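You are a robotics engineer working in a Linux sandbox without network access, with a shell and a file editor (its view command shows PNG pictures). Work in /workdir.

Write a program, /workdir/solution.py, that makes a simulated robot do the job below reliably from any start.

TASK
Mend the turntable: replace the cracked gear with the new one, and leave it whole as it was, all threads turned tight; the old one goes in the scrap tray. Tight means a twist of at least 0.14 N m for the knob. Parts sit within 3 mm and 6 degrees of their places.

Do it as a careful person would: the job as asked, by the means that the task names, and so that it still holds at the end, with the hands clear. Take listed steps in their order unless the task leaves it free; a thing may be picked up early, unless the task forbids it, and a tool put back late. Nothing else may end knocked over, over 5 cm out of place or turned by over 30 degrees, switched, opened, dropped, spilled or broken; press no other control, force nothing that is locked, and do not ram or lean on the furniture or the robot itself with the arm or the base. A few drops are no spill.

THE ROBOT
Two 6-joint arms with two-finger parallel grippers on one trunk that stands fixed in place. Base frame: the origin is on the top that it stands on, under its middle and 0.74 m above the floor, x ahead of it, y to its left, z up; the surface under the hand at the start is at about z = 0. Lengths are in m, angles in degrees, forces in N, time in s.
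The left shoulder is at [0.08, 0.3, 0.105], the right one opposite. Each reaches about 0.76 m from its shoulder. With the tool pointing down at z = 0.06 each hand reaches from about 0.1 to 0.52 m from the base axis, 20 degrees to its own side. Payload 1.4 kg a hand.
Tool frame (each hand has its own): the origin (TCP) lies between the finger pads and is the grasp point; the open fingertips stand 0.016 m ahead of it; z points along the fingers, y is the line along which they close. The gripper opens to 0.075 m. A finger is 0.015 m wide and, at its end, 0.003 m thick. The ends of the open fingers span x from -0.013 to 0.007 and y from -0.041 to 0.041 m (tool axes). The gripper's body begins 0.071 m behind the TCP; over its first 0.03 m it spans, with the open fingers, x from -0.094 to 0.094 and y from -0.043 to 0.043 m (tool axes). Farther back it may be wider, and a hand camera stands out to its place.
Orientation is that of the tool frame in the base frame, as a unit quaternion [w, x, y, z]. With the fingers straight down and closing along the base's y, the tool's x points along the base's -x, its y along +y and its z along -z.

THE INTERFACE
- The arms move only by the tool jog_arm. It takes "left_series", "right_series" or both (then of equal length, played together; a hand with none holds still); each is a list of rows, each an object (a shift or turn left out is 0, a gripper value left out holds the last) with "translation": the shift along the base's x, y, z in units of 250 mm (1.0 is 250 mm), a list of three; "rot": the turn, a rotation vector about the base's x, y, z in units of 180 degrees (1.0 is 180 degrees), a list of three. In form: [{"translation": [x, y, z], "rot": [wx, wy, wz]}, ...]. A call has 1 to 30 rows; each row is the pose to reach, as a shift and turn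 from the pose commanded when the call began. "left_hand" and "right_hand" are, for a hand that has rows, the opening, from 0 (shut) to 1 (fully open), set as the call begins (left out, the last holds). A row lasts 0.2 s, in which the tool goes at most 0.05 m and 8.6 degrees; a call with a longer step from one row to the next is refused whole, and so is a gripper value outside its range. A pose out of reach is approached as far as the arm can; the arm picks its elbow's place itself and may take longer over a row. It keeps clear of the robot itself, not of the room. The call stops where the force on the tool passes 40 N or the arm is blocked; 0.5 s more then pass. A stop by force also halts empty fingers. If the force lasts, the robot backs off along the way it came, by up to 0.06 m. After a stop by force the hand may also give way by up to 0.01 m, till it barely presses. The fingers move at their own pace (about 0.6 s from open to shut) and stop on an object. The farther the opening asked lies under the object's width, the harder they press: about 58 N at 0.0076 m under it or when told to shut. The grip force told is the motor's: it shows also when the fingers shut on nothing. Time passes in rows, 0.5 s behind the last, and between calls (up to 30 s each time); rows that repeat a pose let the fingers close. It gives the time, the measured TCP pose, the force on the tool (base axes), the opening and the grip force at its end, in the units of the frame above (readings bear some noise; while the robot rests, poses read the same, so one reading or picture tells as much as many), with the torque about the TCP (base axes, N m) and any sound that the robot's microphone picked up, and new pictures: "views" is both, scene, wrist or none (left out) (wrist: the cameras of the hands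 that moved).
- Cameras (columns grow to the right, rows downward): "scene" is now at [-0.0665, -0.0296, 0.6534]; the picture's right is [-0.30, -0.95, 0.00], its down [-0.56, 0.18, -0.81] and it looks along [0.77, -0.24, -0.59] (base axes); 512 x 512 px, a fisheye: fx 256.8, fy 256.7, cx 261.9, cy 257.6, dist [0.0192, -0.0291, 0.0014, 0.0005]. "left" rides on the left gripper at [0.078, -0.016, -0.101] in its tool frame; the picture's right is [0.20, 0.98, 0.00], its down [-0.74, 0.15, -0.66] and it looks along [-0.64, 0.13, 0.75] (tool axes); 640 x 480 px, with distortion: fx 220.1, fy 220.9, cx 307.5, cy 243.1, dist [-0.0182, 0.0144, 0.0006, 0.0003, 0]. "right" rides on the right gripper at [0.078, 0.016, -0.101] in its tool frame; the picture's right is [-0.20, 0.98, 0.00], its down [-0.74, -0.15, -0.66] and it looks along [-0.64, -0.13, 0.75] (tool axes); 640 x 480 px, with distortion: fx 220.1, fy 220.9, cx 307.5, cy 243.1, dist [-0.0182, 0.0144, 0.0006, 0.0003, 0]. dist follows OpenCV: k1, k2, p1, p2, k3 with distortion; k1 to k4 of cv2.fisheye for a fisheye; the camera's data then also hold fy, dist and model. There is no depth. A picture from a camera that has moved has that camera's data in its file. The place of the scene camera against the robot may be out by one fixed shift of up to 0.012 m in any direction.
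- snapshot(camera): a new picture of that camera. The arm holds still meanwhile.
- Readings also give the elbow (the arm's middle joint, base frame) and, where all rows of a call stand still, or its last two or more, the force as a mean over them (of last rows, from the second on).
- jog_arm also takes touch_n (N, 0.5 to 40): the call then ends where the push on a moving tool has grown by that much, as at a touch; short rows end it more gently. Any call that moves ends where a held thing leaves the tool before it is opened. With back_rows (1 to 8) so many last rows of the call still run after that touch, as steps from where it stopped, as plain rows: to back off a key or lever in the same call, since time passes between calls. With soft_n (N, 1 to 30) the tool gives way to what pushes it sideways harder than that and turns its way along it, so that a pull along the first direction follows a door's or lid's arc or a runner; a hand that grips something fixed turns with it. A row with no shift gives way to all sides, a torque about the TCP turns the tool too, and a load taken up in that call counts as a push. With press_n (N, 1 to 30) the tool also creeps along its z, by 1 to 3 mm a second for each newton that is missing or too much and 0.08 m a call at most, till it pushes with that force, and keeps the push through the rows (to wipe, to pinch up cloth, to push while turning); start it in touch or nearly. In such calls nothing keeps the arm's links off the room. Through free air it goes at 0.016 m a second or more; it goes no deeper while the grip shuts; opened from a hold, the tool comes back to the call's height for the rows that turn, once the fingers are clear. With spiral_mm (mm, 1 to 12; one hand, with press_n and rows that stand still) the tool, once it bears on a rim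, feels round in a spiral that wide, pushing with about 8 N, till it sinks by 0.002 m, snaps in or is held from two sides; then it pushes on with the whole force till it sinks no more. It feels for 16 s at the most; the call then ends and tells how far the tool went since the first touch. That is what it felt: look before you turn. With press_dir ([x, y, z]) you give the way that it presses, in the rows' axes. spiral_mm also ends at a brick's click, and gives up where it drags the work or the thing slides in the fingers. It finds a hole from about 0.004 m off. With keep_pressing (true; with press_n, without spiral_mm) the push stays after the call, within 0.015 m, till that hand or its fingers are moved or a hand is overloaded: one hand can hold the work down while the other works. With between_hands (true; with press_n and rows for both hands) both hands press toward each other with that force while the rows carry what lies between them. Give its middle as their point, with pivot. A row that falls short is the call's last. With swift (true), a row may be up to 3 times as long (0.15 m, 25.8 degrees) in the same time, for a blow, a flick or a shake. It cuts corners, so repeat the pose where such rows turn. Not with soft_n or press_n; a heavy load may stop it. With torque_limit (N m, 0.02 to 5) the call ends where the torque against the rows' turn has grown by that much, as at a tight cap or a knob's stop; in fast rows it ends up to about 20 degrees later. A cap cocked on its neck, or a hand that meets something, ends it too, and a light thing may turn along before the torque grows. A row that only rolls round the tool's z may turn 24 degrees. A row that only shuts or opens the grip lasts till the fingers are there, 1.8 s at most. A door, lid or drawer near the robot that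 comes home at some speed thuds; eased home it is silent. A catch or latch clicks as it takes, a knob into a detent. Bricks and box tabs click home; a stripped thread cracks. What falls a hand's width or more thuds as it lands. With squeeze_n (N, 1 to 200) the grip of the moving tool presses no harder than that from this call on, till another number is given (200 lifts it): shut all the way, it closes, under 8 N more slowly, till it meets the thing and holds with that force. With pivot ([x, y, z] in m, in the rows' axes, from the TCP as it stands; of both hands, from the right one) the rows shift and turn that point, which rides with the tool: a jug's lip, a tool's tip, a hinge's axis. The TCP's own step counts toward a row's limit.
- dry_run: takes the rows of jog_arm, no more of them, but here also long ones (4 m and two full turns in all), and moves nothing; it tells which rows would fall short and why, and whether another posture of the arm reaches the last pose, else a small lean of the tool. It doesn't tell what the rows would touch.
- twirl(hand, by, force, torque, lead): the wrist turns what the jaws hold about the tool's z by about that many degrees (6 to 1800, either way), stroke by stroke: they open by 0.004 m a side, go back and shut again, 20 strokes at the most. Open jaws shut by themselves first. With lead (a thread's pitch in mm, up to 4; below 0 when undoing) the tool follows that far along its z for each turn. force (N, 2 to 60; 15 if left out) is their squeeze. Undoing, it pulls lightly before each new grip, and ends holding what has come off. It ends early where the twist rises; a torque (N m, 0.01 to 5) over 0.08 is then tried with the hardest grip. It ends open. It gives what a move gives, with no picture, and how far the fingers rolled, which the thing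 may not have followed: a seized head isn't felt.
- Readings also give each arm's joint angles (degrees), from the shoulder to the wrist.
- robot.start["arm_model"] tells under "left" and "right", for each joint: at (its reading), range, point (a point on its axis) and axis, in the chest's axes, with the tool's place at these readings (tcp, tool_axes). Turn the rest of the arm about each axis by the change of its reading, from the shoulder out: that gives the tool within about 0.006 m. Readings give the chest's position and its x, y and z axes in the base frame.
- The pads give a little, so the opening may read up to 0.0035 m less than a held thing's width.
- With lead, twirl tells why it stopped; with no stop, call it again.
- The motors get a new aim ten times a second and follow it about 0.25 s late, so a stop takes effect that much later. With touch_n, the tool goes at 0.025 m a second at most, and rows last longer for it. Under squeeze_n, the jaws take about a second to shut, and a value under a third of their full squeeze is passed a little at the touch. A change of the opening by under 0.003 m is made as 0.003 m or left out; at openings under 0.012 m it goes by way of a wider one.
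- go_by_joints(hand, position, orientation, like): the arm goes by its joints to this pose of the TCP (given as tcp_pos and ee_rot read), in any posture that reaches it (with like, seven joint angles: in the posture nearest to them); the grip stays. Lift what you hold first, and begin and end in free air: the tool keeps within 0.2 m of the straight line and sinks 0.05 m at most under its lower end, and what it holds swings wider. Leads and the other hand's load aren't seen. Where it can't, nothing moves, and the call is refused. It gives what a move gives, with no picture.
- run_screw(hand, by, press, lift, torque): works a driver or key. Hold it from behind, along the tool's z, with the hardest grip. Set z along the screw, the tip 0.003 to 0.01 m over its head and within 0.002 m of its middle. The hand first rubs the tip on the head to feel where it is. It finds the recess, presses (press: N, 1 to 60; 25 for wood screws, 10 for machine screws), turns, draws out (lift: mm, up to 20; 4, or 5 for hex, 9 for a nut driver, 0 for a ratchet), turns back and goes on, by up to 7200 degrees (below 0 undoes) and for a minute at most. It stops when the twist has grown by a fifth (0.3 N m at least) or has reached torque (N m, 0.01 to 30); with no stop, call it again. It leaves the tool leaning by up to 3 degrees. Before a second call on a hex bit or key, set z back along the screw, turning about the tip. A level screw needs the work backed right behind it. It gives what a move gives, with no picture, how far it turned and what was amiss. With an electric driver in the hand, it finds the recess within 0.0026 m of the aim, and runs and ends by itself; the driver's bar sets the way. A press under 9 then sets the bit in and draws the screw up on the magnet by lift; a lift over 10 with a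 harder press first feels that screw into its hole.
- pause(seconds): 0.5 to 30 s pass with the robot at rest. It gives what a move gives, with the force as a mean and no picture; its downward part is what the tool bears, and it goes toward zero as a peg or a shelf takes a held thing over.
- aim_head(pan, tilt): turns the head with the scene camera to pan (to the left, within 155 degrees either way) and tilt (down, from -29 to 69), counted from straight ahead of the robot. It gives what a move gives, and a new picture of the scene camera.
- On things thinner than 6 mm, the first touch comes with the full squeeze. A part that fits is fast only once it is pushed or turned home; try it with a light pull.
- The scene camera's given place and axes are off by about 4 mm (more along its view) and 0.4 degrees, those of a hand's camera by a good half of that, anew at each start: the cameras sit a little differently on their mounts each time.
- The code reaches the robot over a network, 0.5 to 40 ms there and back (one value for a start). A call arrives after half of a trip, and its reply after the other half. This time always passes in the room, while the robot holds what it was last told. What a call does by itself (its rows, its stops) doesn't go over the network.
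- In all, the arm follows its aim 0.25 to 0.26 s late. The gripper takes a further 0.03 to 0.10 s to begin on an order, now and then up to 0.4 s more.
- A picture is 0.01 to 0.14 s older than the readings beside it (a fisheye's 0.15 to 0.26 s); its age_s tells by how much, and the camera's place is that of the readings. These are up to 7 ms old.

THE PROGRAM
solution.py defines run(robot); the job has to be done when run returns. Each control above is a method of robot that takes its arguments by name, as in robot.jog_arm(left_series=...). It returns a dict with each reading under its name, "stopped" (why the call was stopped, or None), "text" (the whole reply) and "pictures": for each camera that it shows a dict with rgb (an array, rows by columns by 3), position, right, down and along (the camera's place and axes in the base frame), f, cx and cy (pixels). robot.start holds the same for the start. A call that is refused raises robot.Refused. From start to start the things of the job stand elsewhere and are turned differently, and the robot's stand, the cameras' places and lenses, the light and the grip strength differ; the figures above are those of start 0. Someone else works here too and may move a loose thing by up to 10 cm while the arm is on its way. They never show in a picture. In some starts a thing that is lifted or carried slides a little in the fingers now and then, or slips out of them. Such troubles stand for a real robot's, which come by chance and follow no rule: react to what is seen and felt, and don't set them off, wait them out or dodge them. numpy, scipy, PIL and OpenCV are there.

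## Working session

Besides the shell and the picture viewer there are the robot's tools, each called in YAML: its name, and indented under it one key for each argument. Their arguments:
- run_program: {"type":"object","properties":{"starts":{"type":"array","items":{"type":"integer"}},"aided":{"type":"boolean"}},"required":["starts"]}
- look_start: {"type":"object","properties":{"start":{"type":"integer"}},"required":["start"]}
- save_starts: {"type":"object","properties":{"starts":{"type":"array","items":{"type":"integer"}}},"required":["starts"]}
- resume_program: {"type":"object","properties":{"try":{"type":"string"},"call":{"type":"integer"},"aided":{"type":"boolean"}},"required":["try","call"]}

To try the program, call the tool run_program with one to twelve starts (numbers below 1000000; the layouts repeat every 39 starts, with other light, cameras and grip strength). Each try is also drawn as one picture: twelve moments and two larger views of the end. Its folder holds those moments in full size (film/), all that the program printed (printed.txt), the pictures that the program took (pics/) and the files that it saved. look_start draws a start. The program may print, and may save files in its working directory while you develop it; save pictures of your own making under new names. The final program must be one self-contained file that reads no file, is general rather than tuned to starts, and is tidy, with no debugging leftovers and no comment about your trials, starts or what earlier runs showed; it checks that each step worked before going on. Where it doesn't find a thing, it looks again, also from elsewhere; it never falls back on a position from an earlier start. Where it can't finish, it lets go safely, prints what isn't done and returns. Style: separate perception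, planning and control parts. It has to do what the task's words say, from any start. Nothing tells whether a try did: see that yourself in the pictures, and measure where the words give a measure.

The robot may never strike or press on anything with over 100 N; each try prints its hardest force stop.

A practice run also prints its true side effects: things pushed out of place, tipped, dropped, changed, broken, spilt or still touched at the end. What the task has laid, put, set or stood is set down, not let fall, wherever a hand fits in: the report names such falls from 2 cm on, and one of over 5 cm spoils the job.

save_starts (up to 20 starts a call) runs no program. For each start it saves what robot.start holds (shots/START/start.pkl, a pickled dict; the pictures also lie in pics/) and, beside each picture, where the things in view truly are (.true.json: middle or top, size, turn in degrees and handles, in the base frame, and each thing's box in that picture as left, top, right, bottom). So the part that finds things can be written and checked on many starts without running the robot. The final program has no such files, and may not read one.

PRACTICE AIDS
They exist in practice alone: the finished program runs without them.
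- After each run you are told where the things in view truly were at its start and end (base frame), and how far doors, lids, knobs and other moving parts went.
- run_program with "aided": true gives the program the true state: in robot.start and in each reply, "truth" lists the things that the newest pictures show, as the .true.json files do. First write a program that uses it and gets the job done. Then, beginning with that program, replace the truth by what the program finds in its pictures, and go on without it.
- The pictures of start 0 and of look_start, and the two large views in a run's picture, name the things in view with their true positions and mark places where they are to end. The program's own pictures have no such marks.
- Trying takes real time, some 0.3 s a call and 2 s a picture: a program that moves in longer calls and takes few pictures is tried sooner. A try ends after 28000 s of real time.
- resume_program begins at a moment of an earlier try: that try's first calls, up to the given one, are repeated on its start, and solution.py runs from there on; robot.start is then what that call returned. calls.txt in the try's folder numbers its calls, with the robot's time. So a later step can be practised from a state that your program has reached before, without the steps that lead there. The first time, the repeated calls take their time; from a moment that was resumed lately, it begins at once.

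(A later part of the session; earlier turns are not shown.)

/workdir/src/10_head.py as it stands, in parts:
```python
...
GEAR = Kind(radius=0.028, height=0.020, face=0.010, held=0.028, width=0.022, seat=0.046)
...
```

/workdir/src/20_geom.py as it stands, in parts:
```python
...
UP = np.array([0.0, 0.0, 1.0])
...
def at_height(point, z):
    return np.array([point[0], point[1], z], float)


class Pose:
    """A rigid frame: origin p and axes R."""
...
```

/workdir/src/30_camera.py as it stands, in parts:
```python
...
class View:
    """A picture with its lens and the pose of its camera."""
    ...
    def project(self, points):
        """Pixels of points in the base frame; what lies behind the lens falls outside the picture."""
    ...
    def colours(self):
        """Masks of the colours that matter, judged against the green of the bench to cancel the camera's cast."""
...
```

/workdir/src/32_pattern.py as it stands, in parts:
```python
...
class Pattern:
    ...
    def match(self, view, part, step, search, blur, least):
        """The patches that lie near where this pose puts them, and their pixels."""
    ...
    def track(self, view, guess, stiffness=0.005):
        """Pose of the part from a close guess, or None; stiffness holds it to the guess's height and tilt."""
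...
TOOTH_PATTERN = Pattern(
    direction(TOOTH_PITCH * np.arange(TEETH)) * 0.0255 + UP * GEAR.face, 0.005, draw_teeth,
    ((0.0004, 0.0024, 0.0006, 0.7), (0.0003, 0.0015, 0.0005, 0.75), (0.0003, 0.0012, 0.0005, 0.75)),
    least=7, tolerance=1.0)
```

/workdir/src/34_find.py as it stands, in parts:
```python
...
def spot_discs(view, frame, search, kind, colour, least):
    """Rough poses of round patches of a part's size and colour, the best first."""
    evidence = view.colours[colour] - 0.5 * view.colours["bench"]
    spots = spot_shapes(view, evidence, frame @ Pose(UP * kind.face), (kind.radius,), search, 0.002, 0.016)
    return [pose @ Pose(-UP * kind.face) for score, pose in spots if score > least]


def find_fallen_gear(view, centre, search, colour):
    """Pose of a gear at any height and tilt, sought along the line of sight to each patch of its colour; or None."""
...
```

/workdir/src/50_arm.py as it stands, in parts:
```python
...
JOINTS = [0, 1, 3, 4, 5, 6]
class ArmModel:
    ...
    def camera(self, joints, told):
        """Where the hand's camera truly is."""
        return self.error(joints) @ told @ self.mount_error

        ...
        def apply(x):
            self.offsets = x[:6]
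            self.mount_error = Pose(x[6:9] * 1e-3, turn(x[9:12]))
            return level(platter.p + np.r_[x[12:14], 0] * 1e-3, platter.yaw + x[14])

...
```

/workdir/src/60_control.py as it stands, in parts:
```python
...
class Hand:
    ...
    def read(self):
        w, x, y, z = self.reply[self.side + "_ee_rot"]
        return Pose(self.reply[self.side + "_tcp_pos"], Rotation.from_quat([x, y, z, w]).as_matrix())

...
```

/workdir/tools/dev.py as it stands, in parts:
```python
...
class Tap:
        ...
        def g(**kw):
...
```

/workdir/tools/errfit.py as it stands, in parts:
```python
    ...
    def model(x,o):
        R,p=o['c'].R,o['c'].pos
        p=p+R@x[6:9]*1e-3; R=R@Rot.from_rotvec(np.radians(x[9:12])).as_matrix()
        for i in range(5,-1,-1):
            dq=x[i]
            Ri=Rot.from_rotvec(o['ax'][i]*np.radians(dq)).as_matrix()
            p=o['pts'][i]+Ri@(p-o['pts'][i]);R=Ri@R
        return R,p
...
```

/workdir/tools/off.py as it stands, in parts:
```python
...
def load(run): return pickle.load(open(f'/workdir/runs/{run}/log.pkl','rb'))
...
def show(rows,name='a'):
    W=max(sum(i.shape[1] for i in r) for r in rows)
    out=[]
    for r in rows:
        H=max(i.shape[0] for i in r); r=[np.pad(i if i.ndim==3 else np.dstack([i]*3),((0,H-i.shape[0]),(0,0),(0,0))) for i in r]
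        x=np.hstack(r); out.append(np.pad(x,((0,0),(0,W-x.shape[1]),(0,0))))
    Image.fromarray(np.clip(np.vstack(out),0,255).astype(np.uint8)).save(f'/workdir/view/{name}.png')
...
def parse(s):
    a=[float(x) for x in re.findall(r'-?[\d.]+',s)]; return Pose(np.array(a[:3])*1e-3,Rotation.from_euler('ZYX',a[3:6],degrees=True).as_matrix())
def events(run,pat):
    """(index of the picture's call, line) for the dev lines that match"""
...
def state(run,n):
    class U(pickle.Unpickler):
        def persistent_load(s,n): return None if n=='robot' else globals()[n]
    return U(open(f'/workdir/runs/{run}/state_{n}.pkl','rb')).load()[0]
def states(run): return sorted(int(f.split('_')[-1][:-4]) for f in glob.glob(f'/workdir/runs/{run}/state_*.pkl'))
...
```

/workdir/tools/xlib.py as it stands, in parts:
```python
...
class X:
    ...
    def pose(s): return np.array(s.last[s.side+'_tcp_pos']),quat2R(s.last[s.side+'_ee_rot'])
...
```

```bash
cd /workdir; for s in 209 2 20 33 36 215 11 29; do echo == $s; grep -A14 DROPPED runs/055_start$s/dev.txt | grep -E "DROPPED|measure" | cut -c1-170; done; grep -B8 -m1 "missed" runs/055_start2/dev.txt | cut -c1-170
cat > /tmp/a.py <<'E'
exec(open('/workdir/tools/off.py').read())
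ims=[]
for s in (209,2,20,33,36):
    run='055_start%d'%s; L=load(run)
    ev=events(run,'DROPPED'); n=ev[-1][0]
    idx=[i for i in range(n+1,len(L)) if L[i][0]=='snapshot' and L[i][1]['camera']!='scene'][:1]
    print(s,idx); ims+=[L[i][2]['pictures']['right']['rgb'] for i in idx]
show([ims[:3],ims[3:]])
E
python3 /tmp/a.py
```

```text
== 209
> DROPPED cracked gear housing -0.011 [ 0.2331 -0.0138  0.0665] ([0.206, 0.014, 0.01], 157.0, 0)
> measure cracked gear True [189.2 17.2 -1.7 | 17.3 0.0 2.1] ([0.206, 0.014, 0.01], 157.0, 0)
> measure cracked gear True [187.9 15.1 0.6 | 17.2 -0.3 1.2] ([0.206, 0.014, 0.01], 157.0, 0)
> DROPPED new gear housing -0.012 [ 0.1881 -0.0922  0.0682] ([0.142, -0.092, 0.01], 125.0, 180)
> measure new gear True [125.4 -89.7 11.1 | -15.7 -1.1 2.1] ([0.142, -0.092, 0.01], 125.0, 180)
> measure new gear True [123.3 -91.8 13.4 | -15.5 -0.1 0.7] ([0.142, -0.092, 0.01], 125.0, 180)
== 2
> DROPPED cracked gear housing 0.002 [ 0.2753 -0.2632  0.0511] ([0.253, -0.323, 0.01], 21.0, 180)
> measure cracked gear False [270.4 -229.2 36.0 | -28.3 0.0 0.0] ([0.253, -0.323, 0.01], 21.0, 180)
> measure cracked gear True [254.3 -325.5 7.2 | 6.7 -0.2 -1.2] ([0.253, -0.323, 0.01], 21.0, 180)
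== 20
> DROPPED cracked gear housing 0.000 [ 0.3279 -0.1913  0.0679] ([0.366, -0.22, 0.015], 92.0, 152)
> measure cracked gear True [343.7 -206.7 35.7 | -39.8 -2.0 -6.3] ([0.366, -0.22, 0.015], 92.0, 152)
> measure cracked gear True [350.6 -213.5 20.8 | -34.2 -2.6 7.4] ([0.366, -0.22, 0.015], 92.0, 152)
== 33
> DROPPED cracked gear tray -0.001 [ 0.3329 -0.3355  0.0421] ([0.342, -0.355, 0.023], -155.0, 30)
> measure cracked gear True [336.7 -356.5 5.5 | -47.3 15.7 1.1] ([0.342, -0.355, 0.023], -155.0, 30)
> measure cracked gear True [330.5 -357.3 6.7 | -41.7 19.3 5.3] ([0.342, -0.355, 0.023], -155.0, 30)
== 36
> DROPPED cracked gear tray 0.016 [ 0.2438 -0.2257  0.0455] ([0.245, -0.222, 0.025], -117.0, 37)
> measure cracked gear False [233.2 -193.8 0.0 | -28.1 0.0 0.0] ([0.245, -0.222, 0.025], -117.0, 37)
> DROPPED new gear housing -0.018 [ 0.284  -0.1914  0.0716] ([0.283, -0.238, 0.016], 83.0, 145)
> measure new gear True [287.3 -241.7 6.4 | -81.1 -2.7 5.2] ([0.283, -0.238, 0.016], 83.0, 145)
> measure new gear False [287.3 -241.7 6.4 | -81.1 -2.7 5.2] ([0.283, -0.238, 0.016], 83.0, 145)
== 215
> DROPPED cracked gear housing -0.004 [ 0.2751 -0.2465  0.0672] ([0.289, -0.25, 0.046], -65.0, 0)
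> measure cracked gear True [277.4 -246.4 36.2 | -23.8 -0.1 0.2] ([0.289, -0.25, 0.046], -65.0, 0)
> measure cracked gear True [276.9 -245.8 36.1 | -23.3 -1.4 -0.5] ([0.289, -0.25, 0.046], -65.0, 0)
> DROPPED new gear tray -0.008 [ 0.3619 -0.2436  0.0361] ([0.374, -0.248, 0.038], -105.0, 0)
> measure new gear True [360.5 -244.1 31.7 | 32.7 0.3 -0.7] ([0.374, -0.248, 0.038], -105.0, 0)
> measure new gear True [360.9 -244.1 31.4 | 33.6 -0.3 0.0] ([0.374, -0.248, 0.038], -105.0, 0)
> DROPPED platter tray 0.027 [ 0.369  -0.1993  0.0654] ([0.38, -0.208, 0.047], -66.0, 10)
> measure platter True [366.6 -201.7 38.6 | 24.5 3.7 8.9] ([0.38, -0.208, 0.047], -66.0, 10)
> measure platter True [365.1 -202.6 38.1 | 23.7 4.2 9.0] ([0.38, -0.208, 0.047], -66.0, 10)
== 11
> DROPPED cracked gear housing 0.003 [ 0.353  -0.1674  0.0523] ([0.368, -0.165, 0.046], -57.0, 0)
> measure cracked gear True [353.8 -167.4 36.4 | -17.1 -0.0 -1.7] ([0.368, -0.165, 0.046], -57.0, 0)
> measure cracked gear True [352.0 -166.1 35.9 | -16.0 -0.5 0.5] ([0.368, -0.165, 0.046], -57.0, 0)
> DROPPED new gear tray 0.007 [ 0.3987 -0.283   0.0389] ([0.409, -0.263, 0.024], -133.0, 34)
> measure new gear True [394.7 -268.6 5.3 | 20.5 -0.5 4.7] ([0.409, -0.263, 0.024], -133.0, 34)
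> measure new gear True [387.3 -265.6 -1.3 | -2.1 -3.1 -21.7] ([0.409, -0.263, 0.024], -133.0, 34)
== 29
> DROPPED cracked gear housing -0.006 [ 0.2543 -0.2691  0.0498] ([0.274, -0.263, 0.046], -70.0, 0)
> measure cracked gear True [254.2 -271.2 35.7 | -30.4 -0.4 -0.0] ([0.274, -0.263, 0.046], -70.0, 0)
> measure cracked gear True [253.9 -272.7 35.1 | -30.2 -1.1 -0.0] ([0.274, -0.263, 0.046], -70.0, 0)
> DROPPED new gear tray 0.012 [ 0.3963 -0.2763  0.044 ] ([0.411, -0.249, 0.023], 166.0, 31)
> measure new gear True [393.9 -264.3 3.6 | 23.7 2.0 -0.0] ([0.411, -0.249, 0.023], 166.0, 31)
> measure new gear True [397.7 -265.9 9.5 | 7.5 -14.9 -27.3] ([0.411, -0.249, 0.023], 166.0, 31)
> DROPPED platter housing -0.013 [ 0.2123 -0.0414  0.0731] ([0.229, -0.025, 0.034], -15.0, 20)
> measure platter True [214.6 -31.7 25.1 | 71.1 9.1 -17.2] ([0.229, -0.025, 0.034], -15.0, 20)
> measure platter True [212.4 -33.1 25.6 | 70.9 8.9 -17.1] ([0.229, -0.025, 0.034], -15.0, 20)
  #164 dry_run every row is in reach
  #165 221.5s series=11 [261.1 -326.3 96.9 | 9.3 -0.2 0.4] F [-4.0, 0.3, -3.0] Mz 0.05 w 37.6 0.0
> measure cracked gear True [254.3 -325.5 7.2 | 6.7 -0.2 -1.2] ([0.253, -0.323, 0.01], 21.0, 180)
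  #167 223.3s series=5 [252.5 -325.3 51.1 | 9.1 0.6 0.5] F [-0.1, -0.5, 2.5] Mz 0.02 w 37.6 0.1
> measure cracked gear True [255.2 -324.7 7.7 | 6.9 -0.2 -1.0] ([0.253, -0.323, 0.01], 21.0, 180)
  #169 225.2s series=6 [255.4 -325.7 35.9 | 7.9 0.6 -0.2] F [3.2, -0.9, 8.8] Mz 0.07 w 37.6 0.0
  #170 226.2s series=2 [255.5 -325.9 36.0 | 7.8 0.6 -0.2] F [2.0, 0.7, 5.0] Mz 0.05 w 37.6 0.0
  #171 227.3s series=1 hand=0.0 [255.4 -326.6 35.9 | 7.8 0.6 -0.4] F [1.0, 0.5, 2.6] Mz 0.01 w 0.0 41.1
>> SETBACK 171 the fingers missed the cracked gear
209 [212]
2 [160]
20 [162]
33 [161]
36 [237]
```

View /workdir/view/a.png

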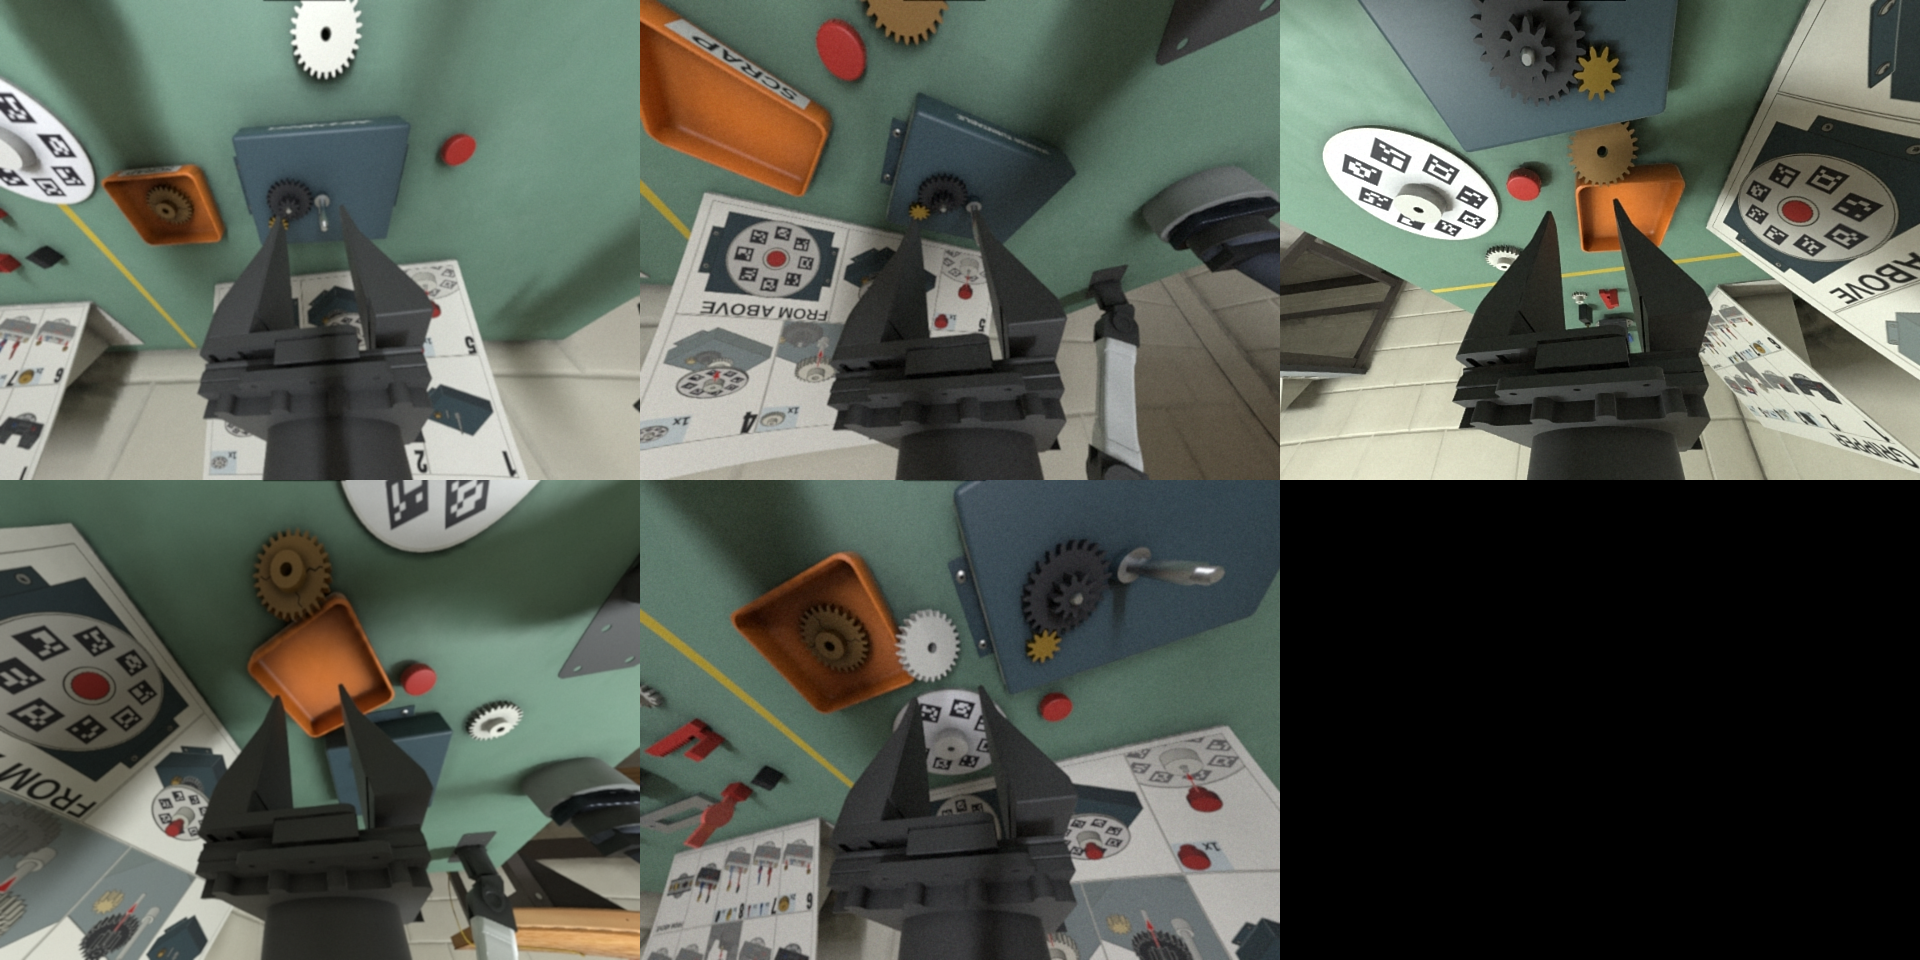

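```bash
cd /workdir; for f in runs/0[2-4]*/dev.txt runs/05[0-4]*/dev.txt; do grep -B3 "SETBACK.*\(gear\|platter\) slipped" $f | grep -v dry_run | grep -v "^> " | cut -c1-150 | sed "s|^|${f:5:12} |"; done; ls -d runs/0[2-5]* | wc -l; grep -l "STEP fit the platter" runs/0[2-4]*/dev.txt runs/05[0-4]*/dev.txt | wc -l
```

```text
028_start111   #172 206.4s series=6 [69.8 -118.6 33.5 | 58.3 -0.3 3.9] F [-0.8, 0.3, 2.5] Mz 0.04 w 37.6 0.1
028_start111   #173 207.4s series=1 hand=0.0 [69.3 -118.7 33.3 | 58.2 -0.5 3.7] F [1.8, 1.9, 3.7] Mz 0.09 w 20.1 52.7
028_start111   #174 209.4s series=7 touch_n=25 [69.3 -116.9 54.1 | 58.2 -0.9 3.8] F [1.0, 0.6, 0.0] Mz 0.0 w 0.0 40.9 stopped in row 4: the held thing left the too
028_start111 >> SETBACK 174 the new gear slipped out of the fingers
045_start152   #191 243.7s series=6 [179.7 50.9 28.4 | 74.4 -0.9 0.2] F [1.0, 1.4, 1.6] Mz -0.02 w 55.7 0.0
045_start152   #192 245.2s series=1 hand=0.0 [179.9 50.2 27.4 | 74.4 -0.9 0.2] F [2.0, 4.4, 3.3] Mz -0.04 w 38.5 56.4
045_start152   #193 247.3s series=7 touch_n=25 [180.4 52.8 59.7 | 74.6 -1.1 0.2] F [1.1, 0.6, -1.2] Mz -0.04 w 0.0 43.8 stopped in row 6: the held thing left the t
045_start152 >> SETBACK 193 the platter slipped out of the fingers
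050_start188   #223 249.3s series=6 [95.2 435.1 24.0 | 98.7 -1.6 2.4] F [-1.0, -0.3, 1.3] Mz -0.04 w 55.7 0.0
050_start188   #224 250.7s series=1 hand=0.0 [95.1 435.1 23.8 | 98.9 -1.6 2.4] F [0.0, 1.7, 5.1] Mz -0.12 w 38.9 55.3
050_start188   #225 253.1s series=7 touch_n=25 [96.6 437.2 66.0 | 99.0 -2.0 2.3] F [-0.7, 0.8, -2.6] Mz -0.09 w 0.0 42.7 stopped in row 7: the held thing left the 
050_start188 >> SETBACK 225 the platter slipped out of the fingers
050_start192 >> STEP put the cracked gear in the scrap tray 145 191s
050_start192 >> CHECKPOINT 145 5
050_start192   #146 193.2s series=9 touch_n=25 [280.1 -95.0 102.1 | 43.9 -0.3 0.1] F [6.8, 3.6, 1.7] Mz -0.01 w 7.6 49.2 stopped in row 6: TOUCH; aim on line
050_start192 >> SETBACK 146 the cracked gear slipped out of the fingers
050_start193 >> STEP put the cracked gear in the scrap tray 149 190s
050_start193 >> CHECKPOINT 149 5
050_start193   #150 192.9s series=9 touch_n=25 [269.2 -152.7 111.8 | 49.7 -0.1 1.3] F [5.3, 3.4, 0.9] Mz -0.02 w 5.1 54.9 stopped in row 7: the held thing left the
050_start193 >> SETBACK 150 the cracked gear slipped out of the fingers
051_start149 >> STEP put the cracked gear in the scrap tray 146 188s
051_start149 >> CHECKPOINT 146 5
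051_start149   #147 190.1s series=9 touch_n=25 [273.0 403.4 89.7 | 50.7 -2.1 3.4] F [-2.4, -0.1, 0.6] Mz 0.05 w 7.6 55.2 stopped in row 5: TOUCH; aim on line
051_start149 >> SETBACK 147 the cracked gear slipped out of the fingers
051_start188 >> STEP put the cracked gear in the scrap tray 148 190s
051_start188 >> CHECKPOINT 148 5
051_start188   #149 192.1s series=9 touch_n=25 [276.3 405.7 97.9 | 35.9 -1.1 2.5] F [3.6, 3.4, 0.4] Mz -0.08 w 7.6 54.8 stopped in row 6: TOUCH; aim on line
051_start188 >> SETBACK 149 the cracked gear slipped out of the fingers
051_start198 >> STEP put the cracked gear in the scrap tray 146 186s
051_start198 >> CHECKPOINT 146 5
051_start198   #147 188.9s series=9 touch_n=25 [276.9 -94.9 122.0 | 45.0 -1.4 1.9] F [0.3, 0.5, -3.2] Mz -0.08 w 0.0 38.9 stopped in row 7: the held thing left the
051_start198 >> SETBACK 147 the cracked gear slipped out of the fingers
052_start198   #208 257.3s series=1 hand=0.0 [97.7 -29.4 30.7 | 176.7 -31.6 -3.1] F [-2.0, -2.8, 2.5] Mz 0.05 w 37.5 51.2
052_start198   #209 259.8s series=7 touch_n=25 [132.8 -35.1 35.1 | 177.2 -31.7 -4.5] F [-5.0, -3.4, -2.2] Mz -0.04 w 37.5 51.1
052_start198   #210 262.5s series=12 touch_n=25 [134.0 -34.0 84.4 | 177.5 -31.6 -4.8] F [-0.2, 0.4, -2.7] Mz -0.03 w 0.0 37.7 stopped in row 7: the held thing left
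052_start198 >> SETBACK 210 the platter slipped out of the fingers
054_start209   #203 243.5s series=6 [181.2 -192.5 32.3 | -17.0 -2.0 4.7] F [-1.4, -1.6, 2.2] Mz 0.02 w 38.3 0.0
054_start209   #204 244.5s series=1 hand=0.0 [181.2 -191.7 32.5 | -17.0 -1.9 4.8] F [1.2, 0.0, 2.5] Mz 0.02 w 19.5 52.2
054_start209   #205 247.5s series=7 touch_n=25 [182.4 -190.3 76.8 | -17.4 -2.2 5.1] F [-0.9, 0.0, 0.1] Mz -0.01 w 0.0 36.1 stopped in row 7: the held thing left th
054_start209 >> SETBACK 205 the new gear slipped out of the fingers
054_start209 --
054_start209   #262 311.5s series=23 [329.1 -298.2 71.9 | 1.1 -5.6 2.4] F [0.8, -0.2, 0.4] Mz 0.01 w 0.0 40.5 stopped in row 9: the held thing left the tool; the c
054_start209 >> SETBACK 262 the platter slipped out of the fingers
054_start215   #225 279.4s series=19 [301.0 -244.4 105.1 | 16.2 -2.9 -0.6] F [1.3, -0.3, 1.3] Mz -0.03 w 0.0 40.2 stopped in row 13: the held thing left the tool; 
054_start215 >> SETBACK 225 the platter slipped out of the fingers
054_start218 >> STEP put the cracked gear in the scrap tray 153 201s
054_start218 >> CHECKPOINT 153 5
054_start218   #154 204.3s series=9 touch_n=25 [282.8 -106.0 131.2 | 44.0 3.2 2.3] F [-0.4, 0.1, -0.5] Mz -0.01 w 0.0 46.3 stopped in row 8: the held thing left th
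054_start218 >> SETBACK 154 the cracked gear slipped out of the fingers
212
145
```

```bash
cd /workdir; sed -n '/DROPPED/,/SETBACK.*not found/p' runs/055_start33/dev.txt | grep -v dry_run | cut -c1-160 | head -40
```

```text
> DROPPED cracked gear tray -0.001 [ 0.3329 -0.3355  0.0421] ([0.342, -0.355, 0.023], -155.0, 30)
>> SETBACK 155 the cracked gear slipped out of the fingers
  #156 204.7s series=1 hand=0.6 [345.5 -292.4 111.0 | -3.5 -0.8 2.9] F [-6.1, 0.3, -3.1] Mz 0.07 w 44.8 0.1
  #157 205.7s series=2 [346.5 -291.9 120.2 | -3.4 -1.1 2.9] F [-3.3, -0.5, -2.3] Mz 0.06 w 44.8 0.1
>> STEP put the cracked gear in the scrap tray 157 206s
>> CHECKPOINT 157 5
  #158 206.6s series=1 hand=0.507 [346.3 -291.8 120.3 | -3.5 -1.1 2.9] F [2.4, -0.3, 0.5] Mz 0.04 w 37.6 0.1
  #160 210.5s series=15 [344.1 -289.8 99.8 | 91.9 -3.1 -0.9] F [5.1, 0.9, 1.6] Mz -0.01 w 37.6 0.0
> measure cracked gear True [336.7 -356.5 5.5 | -47.3 15.7 1.1] ([0.342, -0.355, 0.023], -155.0, 30)
  #162 211.4s series=1 hand=0.507 [344.4 -289.8 99.9 | 92.2 -3.1 -0.8] F [2.7, -0.3, -0.9] Mz -0.04 w 37.6 0.1
  #164 216.6s series=21 [348.5 -359.3 73.5 | -52.4 15.9 2.8] F [6.4, -2.3, -0.6] Mz 0.06 w 37.6 0.1
> measure cracked gear True [330.5 -357.3 6.7 | -41.7 19.3 5.3] ([0.342, -0.355, 0.023], -155.0, 30)
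  #166 217.5s series=1 hand=0.507 [348.2 -358.8 73.3 | -52.8 16.1 2.8] F [5.7, -2.7, 0.8] Mz 0.04 w 37.6 0.1
  #168 219.2s series=4 [345.7 -361.7 73.6 | -38.5 17.8 9.7] F [-6.3, 3.9, -0.8] Mz -0.02 w 37.6 0.1
> measure cracked gear True [329.5 -358.1 5.9 | -38.2 22.3 9.0] ([0.342, -0.355, 0.023], -155.0, 30)
  #170 220.1s series=1 hand=0.507 [345.4 -362.1 73.7 | -38.1 17.7 9.9] F [-1.0, 2.3, 0.4] Mz 0.01 w 37.6 0.1
  #172 221.3s series=2 [344.6 -365.3 71.5 | -37.5 20.9 12.7] F [-5.5, 4.2, -1.0] Mz -0.04 w 37.6 0.1
> measure cracked gear True [329.0 -357.0 7.1 | -38.5 23.8 7.2] ([0.342, -0.355, 0.023], -155.0, 30)
  #174 222.6s series=3 [342.1 -361.8 51.8 | -37.1 21.6 12.8] F [-0.3, 0.2, 1.8] Mz 0.0 w 37.6 0.0
> measure cracked gear True [336.2 -354.4 0.6 | 2.7 3.6 10.0] ([0.342, -0.355, 0.023], -155.0, 30)
  #176 227.5s series=3 [343.7 -362.2 80.0 | -37.1 21.4 12.9] F [0.3, -0.2, -2.6] Mz -0.01 w 37.6 0.0
  #177 228.2s series=1 hand=0.507 [343.4 -362.1 80.2 | -37.0 21.5 12.9] F [0.3, -0.6, -3.4] Mz -0.04 w 37.6 0.0
  #179 229.9s series=4 [344.3 -351.5 71.2 | -51.8 11.6 7.3] F [5.0, -3.0, 0.3] Mz 0.03 w 37.6 0.2
> measure cracked gear False [336.2 -354.4 0.6 | 2.7 3.6 10.0] ([0.342, -0.355, 0.023], -155.0, 30)
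  #183 241.6s series=1 hand=0.507 [345.1 -351.9 70.9 | -52.0 11.4 7.2] F [4.6, -2.0, -0.1] Mz 0.04 w 37.6 0.1
  #185 243.3s series=4 [342.9 -351.5 100.1 | -68.1 2.0 4.2] F [-1.0, -1.2, -3.9] Mz 0.06 w 37.6 0.0
> measure cracked gear False [332.8 -358.0 0.0 | 0.0 0.0 0.0] ([0.342, -0.355, 0.023], -155.0, 30)
  #188 257.3s series=11 [308.0 -290.6 139.3 | 2.1 -2.4 3.7] F [-5.0, -0.4, -2.4] Mz -0.03 w 37.6 0.0
  #192 259.6s series=7 [265.7 -436.2 140.9 | -32.2 -2.0 3.0] F [-2.9, 2.2, -3.9] Mz -0.05 w 37.6 0.0
  #196 262.8s series=12 [256.7 -151.5 140.6 | 37.6 -1.8 3.6] F [-4.5, -3.1, -2.1] Mz -0.07 w 37.6 0.0
  #200 265.0s series=7 [135.9 -66.1 140.3 | 72.9 -1.6 3.7] F [0.4, 2.2, 2.8] Mz -0.03 w 37.6 0.0
  #204 270.3s series=22 [150.5 -529.0 140.6 | -66.4 -1.7 2.8] F [1.3, -3.6, 2.6] Mz 0.0 w 37.6 0.1
>> SETBACK 206 the cracked gear was not found at rest within reach
```

```bash
cd /workdir; nproc; cat > /tmp/d.py <<'E'
exec(open('/workdir/tools/off.py').read())
D=[]
for d in sorted(glob.glob('/workdir/runs/055_*')+glob.glob('/workdir/runs/054_*')+glob.glob('/workdir/runs/051_*')):
    run=os.path.basename(d); L=load(run); st=states(run)
    if not st: continue
    job=state(run,st[0]); side=job.hand.side; prev={}
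    for i,l in events(run,'^> measure .* gear'):
        m=re.match(r'> measure (\w+ gear) (\w+) (\[.*?\]) (.*)',l); name=m.group(1)
        if L[i][0]!='snapshot' or L[i][1]['camera']!=side: continue
        t=[t for t in L[i][2].get('truth',[]) if t['name']==name and 'centre' in t]
        if not t or t[0]['tilt']>90: continue
        k=i
        while side+'_joint angles' not in L[k][2]: k-=1
        P=L[i][2]['pictures'][side]; v=View(P); pose=job.hand.model.camera(np.array(L[k][2][side+'_joint angles'])[JOINTS],v.told)
        D.append(dict(run=run,i=i,pic=P,cam=(pose.p,pose.R),name=name,ok=m.group(2),got=m.group(3),t=t[0],z=L[k][2][side+'_tcp_pos'][2]))
pickle.dump(D,open('/tmp/gears.pkl','wb')); print(len(D),sum(d['t']['tilt']>5 for d in D))
E
python3 /tmp/d.py
cat > /tmp/b.py <<'E'
exec(open('/workdir/tools/off.py').read())
from multiprocessing import Pool
cv2.setNumThreads(1)
D=pickle.load(open('/tmp/gears.pkl','rb'))
D=[d for d in D if d['t']['tilt']>5]+[d for d in D if d['t']['tilt']<=5][::5]
def one(d):
    v=View(d['pic']); v.pose=Pose(*d['cam']); col='tan' if 'crack' in d['name'] else 'white'; g=parse(d['got'])
    a=find_fallen_gear(v,g.p+[0.02,0.02,0],0.12,col); out=[a]
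    for k in range(3):
        a=a and (TOOTH_PATTERN.track(v,a,0.1) or a)
    out.append(a)
    s=lambda p:'None' if p is None else 'z%5.1f tilt %4.1f'%(p.apply(UP*0.01)[2]*1e3,p.tilt)
    return '%s %d %s hand z %.0f true z %.0f tilt %d | was %s %s | %s'%(d['run'],d['i'],d['name'][:3],d['z']*1e3,d['t']['centre'][2]*1e3,d['t']['tilt'],d['ok'][0],s(g),' | '.join(map(s,out)))
with Pool() as p:
    for l in p.imap(one,D): print(l)
E
timeout 550 python3 /tmp/b.py
```

```text
2
290 32
055_start11 210 new hand z 102 true z 24 tilt 34 | was T z 15.3 tilt  4.7 | z 26.6 tilt 34.7 | z 26.7 tilt 34.8
055_start11 214 new hand z 73 true z 24 tilt 34 | was T z  8.0 tilt 21.9 | None | None
055_start11 218 new hand z 65 true z 24 tilt 34 | was T z 25.5 tilt 33.0 | z 25.5 tilt 33.0 | z 25.5 tilt 32.9
055_start11 222 new hand z 77 true z 24 tilt 34 | was T z 26.4 tilt 33.2 | z 26.4 tilt 33.3 | z 26.4 tilt 33.2
055_start11 224 new hand z 56 true z 24 tilt 34 | was T z 25.2 tilt 32.9 | z 25.2 tilt 33.0 | z 25.2 tilt 32.9
055_start29 210 new hand z 108 true z 23 tilt 31 | was T z 13.6 tilt  2.0 | z 25.3 tilt 33.1 | z 25.3 tilt 33.1
055_start29 214 new hand z 72 true z 23 tilt 31 | was T z 18.1 tilt 30.8 | z 17.9 tilt 30.8 | z 17.7 tilt 31.3
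055_start29 218 new hand z 74 true z 23 tilt 31 | was T z 17.6 tilt 31.7 | z 24.2 tilt 31.1 | z 24.2 tilt 31.1
055_start29 220 new hand z 49 true z 23 tilt 31 | was T z 23.5 tilt 31.1 | z 23.8 tilt 31.3 | z 23.9 tilt 31.4
055_start29 225 new hand z 77 true z 23 tilt 31 | was T z 23.5 tilt 31.9 | z 23.4 tilt 32.0 | z 23.5 tilt 31.9
055_start29 227 new hand z 54 true z 23 tilt 31 | was T z 22.9 tilt 31.7 | z 22.8 tilt 31.7 | z 22.9 tilt 31.7
055_start33 161 cra hand z 100 true z 23 tilt 30 | was T z 15.1 tilt 15.7 | z 23.2 tilt 30.2 | z 23.2 tilt 30.2
055_start33 165 cra hand z 74 true z 23 tilt 30 | was T z 16.1 tilt 20.0 | z 28.6 tilt 33.7 | z 28.5 tilt 33.6
055_start33 169 cra hand z 74 true z 23 tilt 30 | was T z 15.0 tilt 24.0 | z 23.1 tilt 30.1 | z 24.0 tilt 32.5
055_start33 173 cra hand z 72 true z 23 tilt 30 | was T z 16.2 tilt 24.8 | z 18.7 tilt 27.3 | z 21.6 tilt 29.7
055_start33 175 cra hand z 52 true z 23 tilt 30 | was T z 10.4 tilt 10.6 | z 22.2 tilt 24.1 | z 21.5 tilt 23.5
055_start33 180 cra hand z 71 true z 23 tilt 30 | was F z 10.4 tilt 10.6 | None | None
055_start33 186 cra hand z 100 true z 23 tilt 30 | was F z 10.0 tilt  0.0 | None | None
055_start33 212 cra hand z 101 true z 23 tilt 30 | was F z 10.0 tilt  0.0 | None | None
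055_start33 218 cra hand z 101 true z 23 tilt 30 | was F z 10.0 tilt  0.0 | None | None
055_start33 244 cra hand z 101 true z 23 tilt 30 | was F z 10.0 tilt  0.0 | None | None
055_start33 250 cra hand z 101 true z 23 tilt 30 | was F z 10.0 tilt  0.0 | None | None
055_start33 276 cra hand z 100 true z 23 tilt 30 | was F z 10.0 tilt  0.0 | None | None
055_start33 282 cra hand z 101 true z 23 tilt 30 | was F z 10.0 tilt  0.0 | None | None
055_start33 308 cra hand z 100 true z 23 tilt 30 | was F z 10.0 tilt  0.0 | None | None
055_start33 314 cra hand z 100 true z 23 tilt 30 | was F z 10.0 tilt  0.0 | None | None
055_start36 162 cra hand z 102 true z 25 tilt 37 | was F z 10.0 tilt  0.0 | None | None
055_start36 184 cra hand z 99 true z 25 tilt 37 | was T z  8.9 tilt  2.0 | z 23.9 tilt 39.4 | z 23.5 tilt 39.3
055_start36 186 cra hand z 45 true z 23 tilt 32 | was T z 16.5 tilt 11.8 | z 21.5 tilt 33.3 | z 21.4 tilt 33.4
055_start36 191 cra hand z 75 true z 23 tilt 30 | was T z 21.8 tilt 28.0 | z 21.9 tilt 28.5 | z 21.9 tilt 31.2
055_start36 195 cra hand z 82 true z 23 tilt 30 | was T z 21.6 tilt 28.8 | z 21.6 tilt 27.5 | z 21.4 tilt 29.4
055_start36 197 cra hand z 59 true z 23 tilt 30 | was T z 21.2 tilt 27.5 | z 23.3 tilt 43.4 | z 23.5 tilt 44.3
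051_start149 141 cra hand z 122 true z 56 tilt 0 | was T z 59.1 tilt  0.4 | z 59.2 tilt  0.5 | z 59.2 tilt  0.5
051_start149 173 cra hand z 71 true z 14 tilt 0 | was T z  9.9 tilt  0.6 | None | None
051_start188 146 cra hand z 89 true z 56 tilt 0 | was T z 56.2 tilt  0.1 | z 56.2 tilt  0.1 | z 56.2 tilt  0.1
051_start188 207 new hand z 64 true z 10 tilt 0 | was T z 11.2 tilt  1.2 | z 11.3 tilt  1.2 | z 11.2 tilt  1.2
051_start196 166 cra hand z 69 true z 14 tilt 0 | was T z 11.1 tilt  3.2 | None | None
051_start198 144 cra hand z 92 true z 56 tilt 0 | was T z 56.9 tilt  0.2 | z 56.9 tilt  0.2 | z 56.9 tilt  0.2
051_start198 181 new hand z 70 true z 10 tilt 0 | was T z 11.0 tilt  0.2 | z 11.0 tilt  0.2 | z 11.0 tilt  0.2
051_start199 162 cra hand z 71 true z 14 tilt 0 | was F z 13.6 tilt  0.2 | None | None
051_start200 147 cra hand z 92 true z 56 tilt 0 | was T z 57.1 tilt  0.6 | z 57.1 tilt  0.6 | z 57.1 tilt  0.6
051_start200 188 new hand z 124 true z 56 tilt 0 | was T z 58.5 tilt  0.7 | z 58.6 tilt  0.7 | z 58.5 tilt  0.7
051_start201 168 new hand z 46 true z 10 tilt 0 | was T z  9.4 tilt  1.4 | z  9.4 tilt  1.4 | z  9.4 tilt  1.4
051_start204 167 new hand z 69 true z 10 tilt 0 | was T z 10.5 tilt  0.2 | z 10.5 tilt  0.2 | z 10.4 tilt  0.2
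051_start205 161 cra hand z 68 true z 14 tilt 0 | was T z 11.9 tilt  3.5 | None | None
051_start206 144 cra hand z 94 true z 56 tilt 0 | was T z 57.2 tilt  0.2 | z 57.2 tilt  0.3 | z 57.2 tilt  0.3
051_start207 143 cra hand z 124 true z 56 tilt 0 | was T z 57.3 tilt  0.8 | z 57.4 tilt  0.7 | z 57.3 tilt  0.7
051_start207 188 new hand z 121 true z 56 tilt 0 | was T z 58.0 tilt  0.1 | z 58.0 tilt  0.1 | z 58.0 tilt  0.1
051_start208 186 new hand z 48 true z 10 tilt 0 | was T z 11.8 tilt  1.5 | z 11.8 tilt  1.5 | z 11.8 tilt  1.6
054_start209 166 new hand z 71 true z 10 tilt 0 | was T z 13.0 tilt  0.2 | z 13.0 tilt  0.3 | z 13.0 tilt  0.3
054_start209 202 new hand z 51 true z 10 tilt 0 | was T z 12.1 tilt  0.4 | z 12.1 tilt  0.3 | z 12.0 tilt  0.3
054_start210 141 cra hand z 121 true z 56 tilt 0 | was T z 57.3 tilt  0.7 | z 57.4 tilt  0.7 | z 57.3 tilt  0.7
054_start210 178 new hand z 68 true z 10 tilt 0 | was T z 11.5 tilt  0.3 | z 11.6 tilt  0.4 | z 11.6 tilt  0.4
054_start211 142 cra hand z 122 true z 56 tilt 0 | was T z 57.3 tilt  0.4 | z 57.4 tilt  0.4 | z 57.3 tilt  0.4
054_start211 186 new hand z 64 true z 10 tilt 0 | was T z 11.1 tilt  0.6 | z 11.2 tilt  0.6 | z 11.1 tilt  0.6
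054_start212 147 cra hand z 126 true z 56 tilt 0 | was T z 57.8 tilt  0.4 | z 57.9 tilt  0.4 | z 57.9 tilt  0.4
054_start212 189 new hand z 69 true z 10 tilt 0 | was T z 11.8 tilt  0.3 | z 11.9 tilt  0.3 | z 11.9 tilt  0.3
054_start212 219 new hand z 123 true z 56 tilt 0 | was T z 58.3 tilt  0.3 | z 58.4 tilt  0.2 | z 58.4 tilt  0.2
054_start213 163 new hand z 50 true z 10 tilt 0 | was T z 10.7 tilt  0.6 | z 10.7 tilt  0.6 | z 10.7 tilt  0.6
054_start213 207 new hand z 127 true z 56 tilt 0 | was T z 57.1 tilt  0.3 | z 57.3 tilt  0.1 | z 57.2 tilt  0.1
054_start214 173 new hand z 44 true z 10 tilt 0 | was T z  9.0 tilt  0.6 | z  9.1 tilt  0.6 | z  9.0 tilt  0.6
054_start214 224 new hand z 118 true z 56 tilt 0 | was T z 58.1 tilt  0.4 | z 58.4 tilt  0.3 | z 58.3 tilt  0.4
054_start215 170 new hand z 48 true z 10 tilt 0 | was T z 12.9 tilt  0.9 | z 12.9 tilt  0.9 | z 12.9 tilt  0.8
054_start215 209 new hand z 122 true z 56 tilt 0 | was T z 59.5 tilt  0.6 | z 59.8 tilt  0.7 | z 59.8 tilt  0.7
054_start216 178 new hand z 48 true z 10 tilt 0 | was T z  9.3 tilt  1.0 | z  9.4 tilt  1.0 | z  9.4 tilt  1.0
054_start216 219 new hand z 127 true z 56 tilt 0 | was T z 60.0 tilt  0.5 | z 59.8 tilt  0.5 | z 59.8 tilt  0.5
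054_start217 170 new hand z 68 true z 10 tilt 0 | was T z  8.2 tilt  1.0 | z  8.3 tilt  1.1 | z  8.2 tilt  1.1
054_start217 198 new hand z 54 true z 10 tilt 0 | was T z 10.3 tilt  1.2 | z 10.3 tilt  1.1 | z 10.3 tilt  1.2
054_start218 145 cra hand z 119 true z 56 tilt 0 | was T z 56.9 tilt  0.5 | z 56.9 tilt  0.5 | z 56.9 tilt  0.5
054_start218 185 cra hand z 70 true z 14 tilt 0 | was T z 12.3 tilt  1.7 | None | None
054_start219 147 cra hand z 93 true z 56 tilt 0 | was T z 57.5 tilt  0.5 | z 57.5 tilt  0.5 | z 57.4 tilt  0.5
054_start219 188 new hand z 67 true z 10 tilt 0 | was T z 10.5 tilt  1.1 | z 10.6 tilt  1.0 | z 10.5 tilt  1.0
054_start225 143 cra hand z 90 true z 56 tilt 0 | was T z 56.8 tilt  0.3 | z 56.8 tilt  0.3 | z 56.7 tilt  0.3
054_start225 186 new hand z 66 true z 10 tilt 0 | was T z 11.5 tilt  2.5 | z 11.9 tilt  2.7 | z 11.8 tilt  2.8
055_start11 146 cra hand z 92 true z 56 tilt 0 | was T z 56.6 tilt  0.1 | z 56.7 tilt  0.0 | z 56.6 tilt  0.1
055_start11 191 new hand z 70 true z 10 tilt 0 | was T z 12.2 tilt  0.4 | z 12.3 tilt  0.4 | z 12.3 tilt  0.4
055_start20 142 cra hand z 126 true z 56 tilt 0 | was T z 56.6 tilt  0.6 | z 56.7 tilt  0.5 | z 56.6 tilt  0.6
055_start209 168 cra hand z 69 true z 10 tilt 0 | was T z 10.6 tilt  1.2 | z 10.5 tilt  1.2 | z 10.5 tilt  1.2
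055_start215 141 cra hand z 124 true z 56 tilt 0 | was T z 58.6 tilt  0.4 | z 58.7 tilt  0.5 | z 58.7 tilt  0.5
055_start215 180 cra hand z 74 true z 14 tilt 0 | was T z 13.5 tilt  2.4 | None | None
055_start215 209 new hand z 75 true z 38 tilt 0 | was T z 39.0 tilt  0.5 | z 39.3 tilt  0.4 | z 39.3 tilt  0.4
055_start29 168 cra hand z 106 true z 46 tilt 0 | was T z 45.1 tilt  1.1 | z 45.6 tilt  1.0 | z 45.6 tilt  1.0
055_start29 241 new hand z 125 true z 56 tilt 0 | was T z 57.5 tilt  0.3 | z 57.7 tilt  0.2 | z 57.7 tilt  0.2
055_start36 214 cra hand z 78 true z 14 tilt 0 | was T z 10.6 tilt  1.2 | None | None
```

```bash
cd /workdir; cat > /tmp/a.py <<'E'
exec(open('/workdir/tools/off.py').read())
D=pickle.load(open('/tmp/gears.pkl','rb'))
r1=[];r2=[]
for run,i in (('055_start33',180),('055_start33',186),('055_start11',214),('055_start36',162),('055_start215',180)):
    d=[d for d in D if d['run']==run and d['i']==i][0]; v=View(d['pic']); v.pose=Pose(*d['cam']); col='tan' if 'crack' in d['name'] else 'white'; g=parse(d['got'])
    m=np.dstack([v.colours[col]*255,v.colours['orange']*255,v.colours['bench']*120]).astype(np.uint8)
    for s in spot_discs(v,Pose(at_height(g.p,0.02)),0.14,GEAR,col,0.5)[:3]:
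        cv2.circle(m,tuple(int(x) for x in v.project(s.apply(UP*0.01))),4,(0,255,255),-1)
    r1.append(v.rgb[:330,130:500]); r2.append(m[:330,130:500])
show([r1,r2])
E
python3 /tmp/a.py
```

```text
(no output)
```

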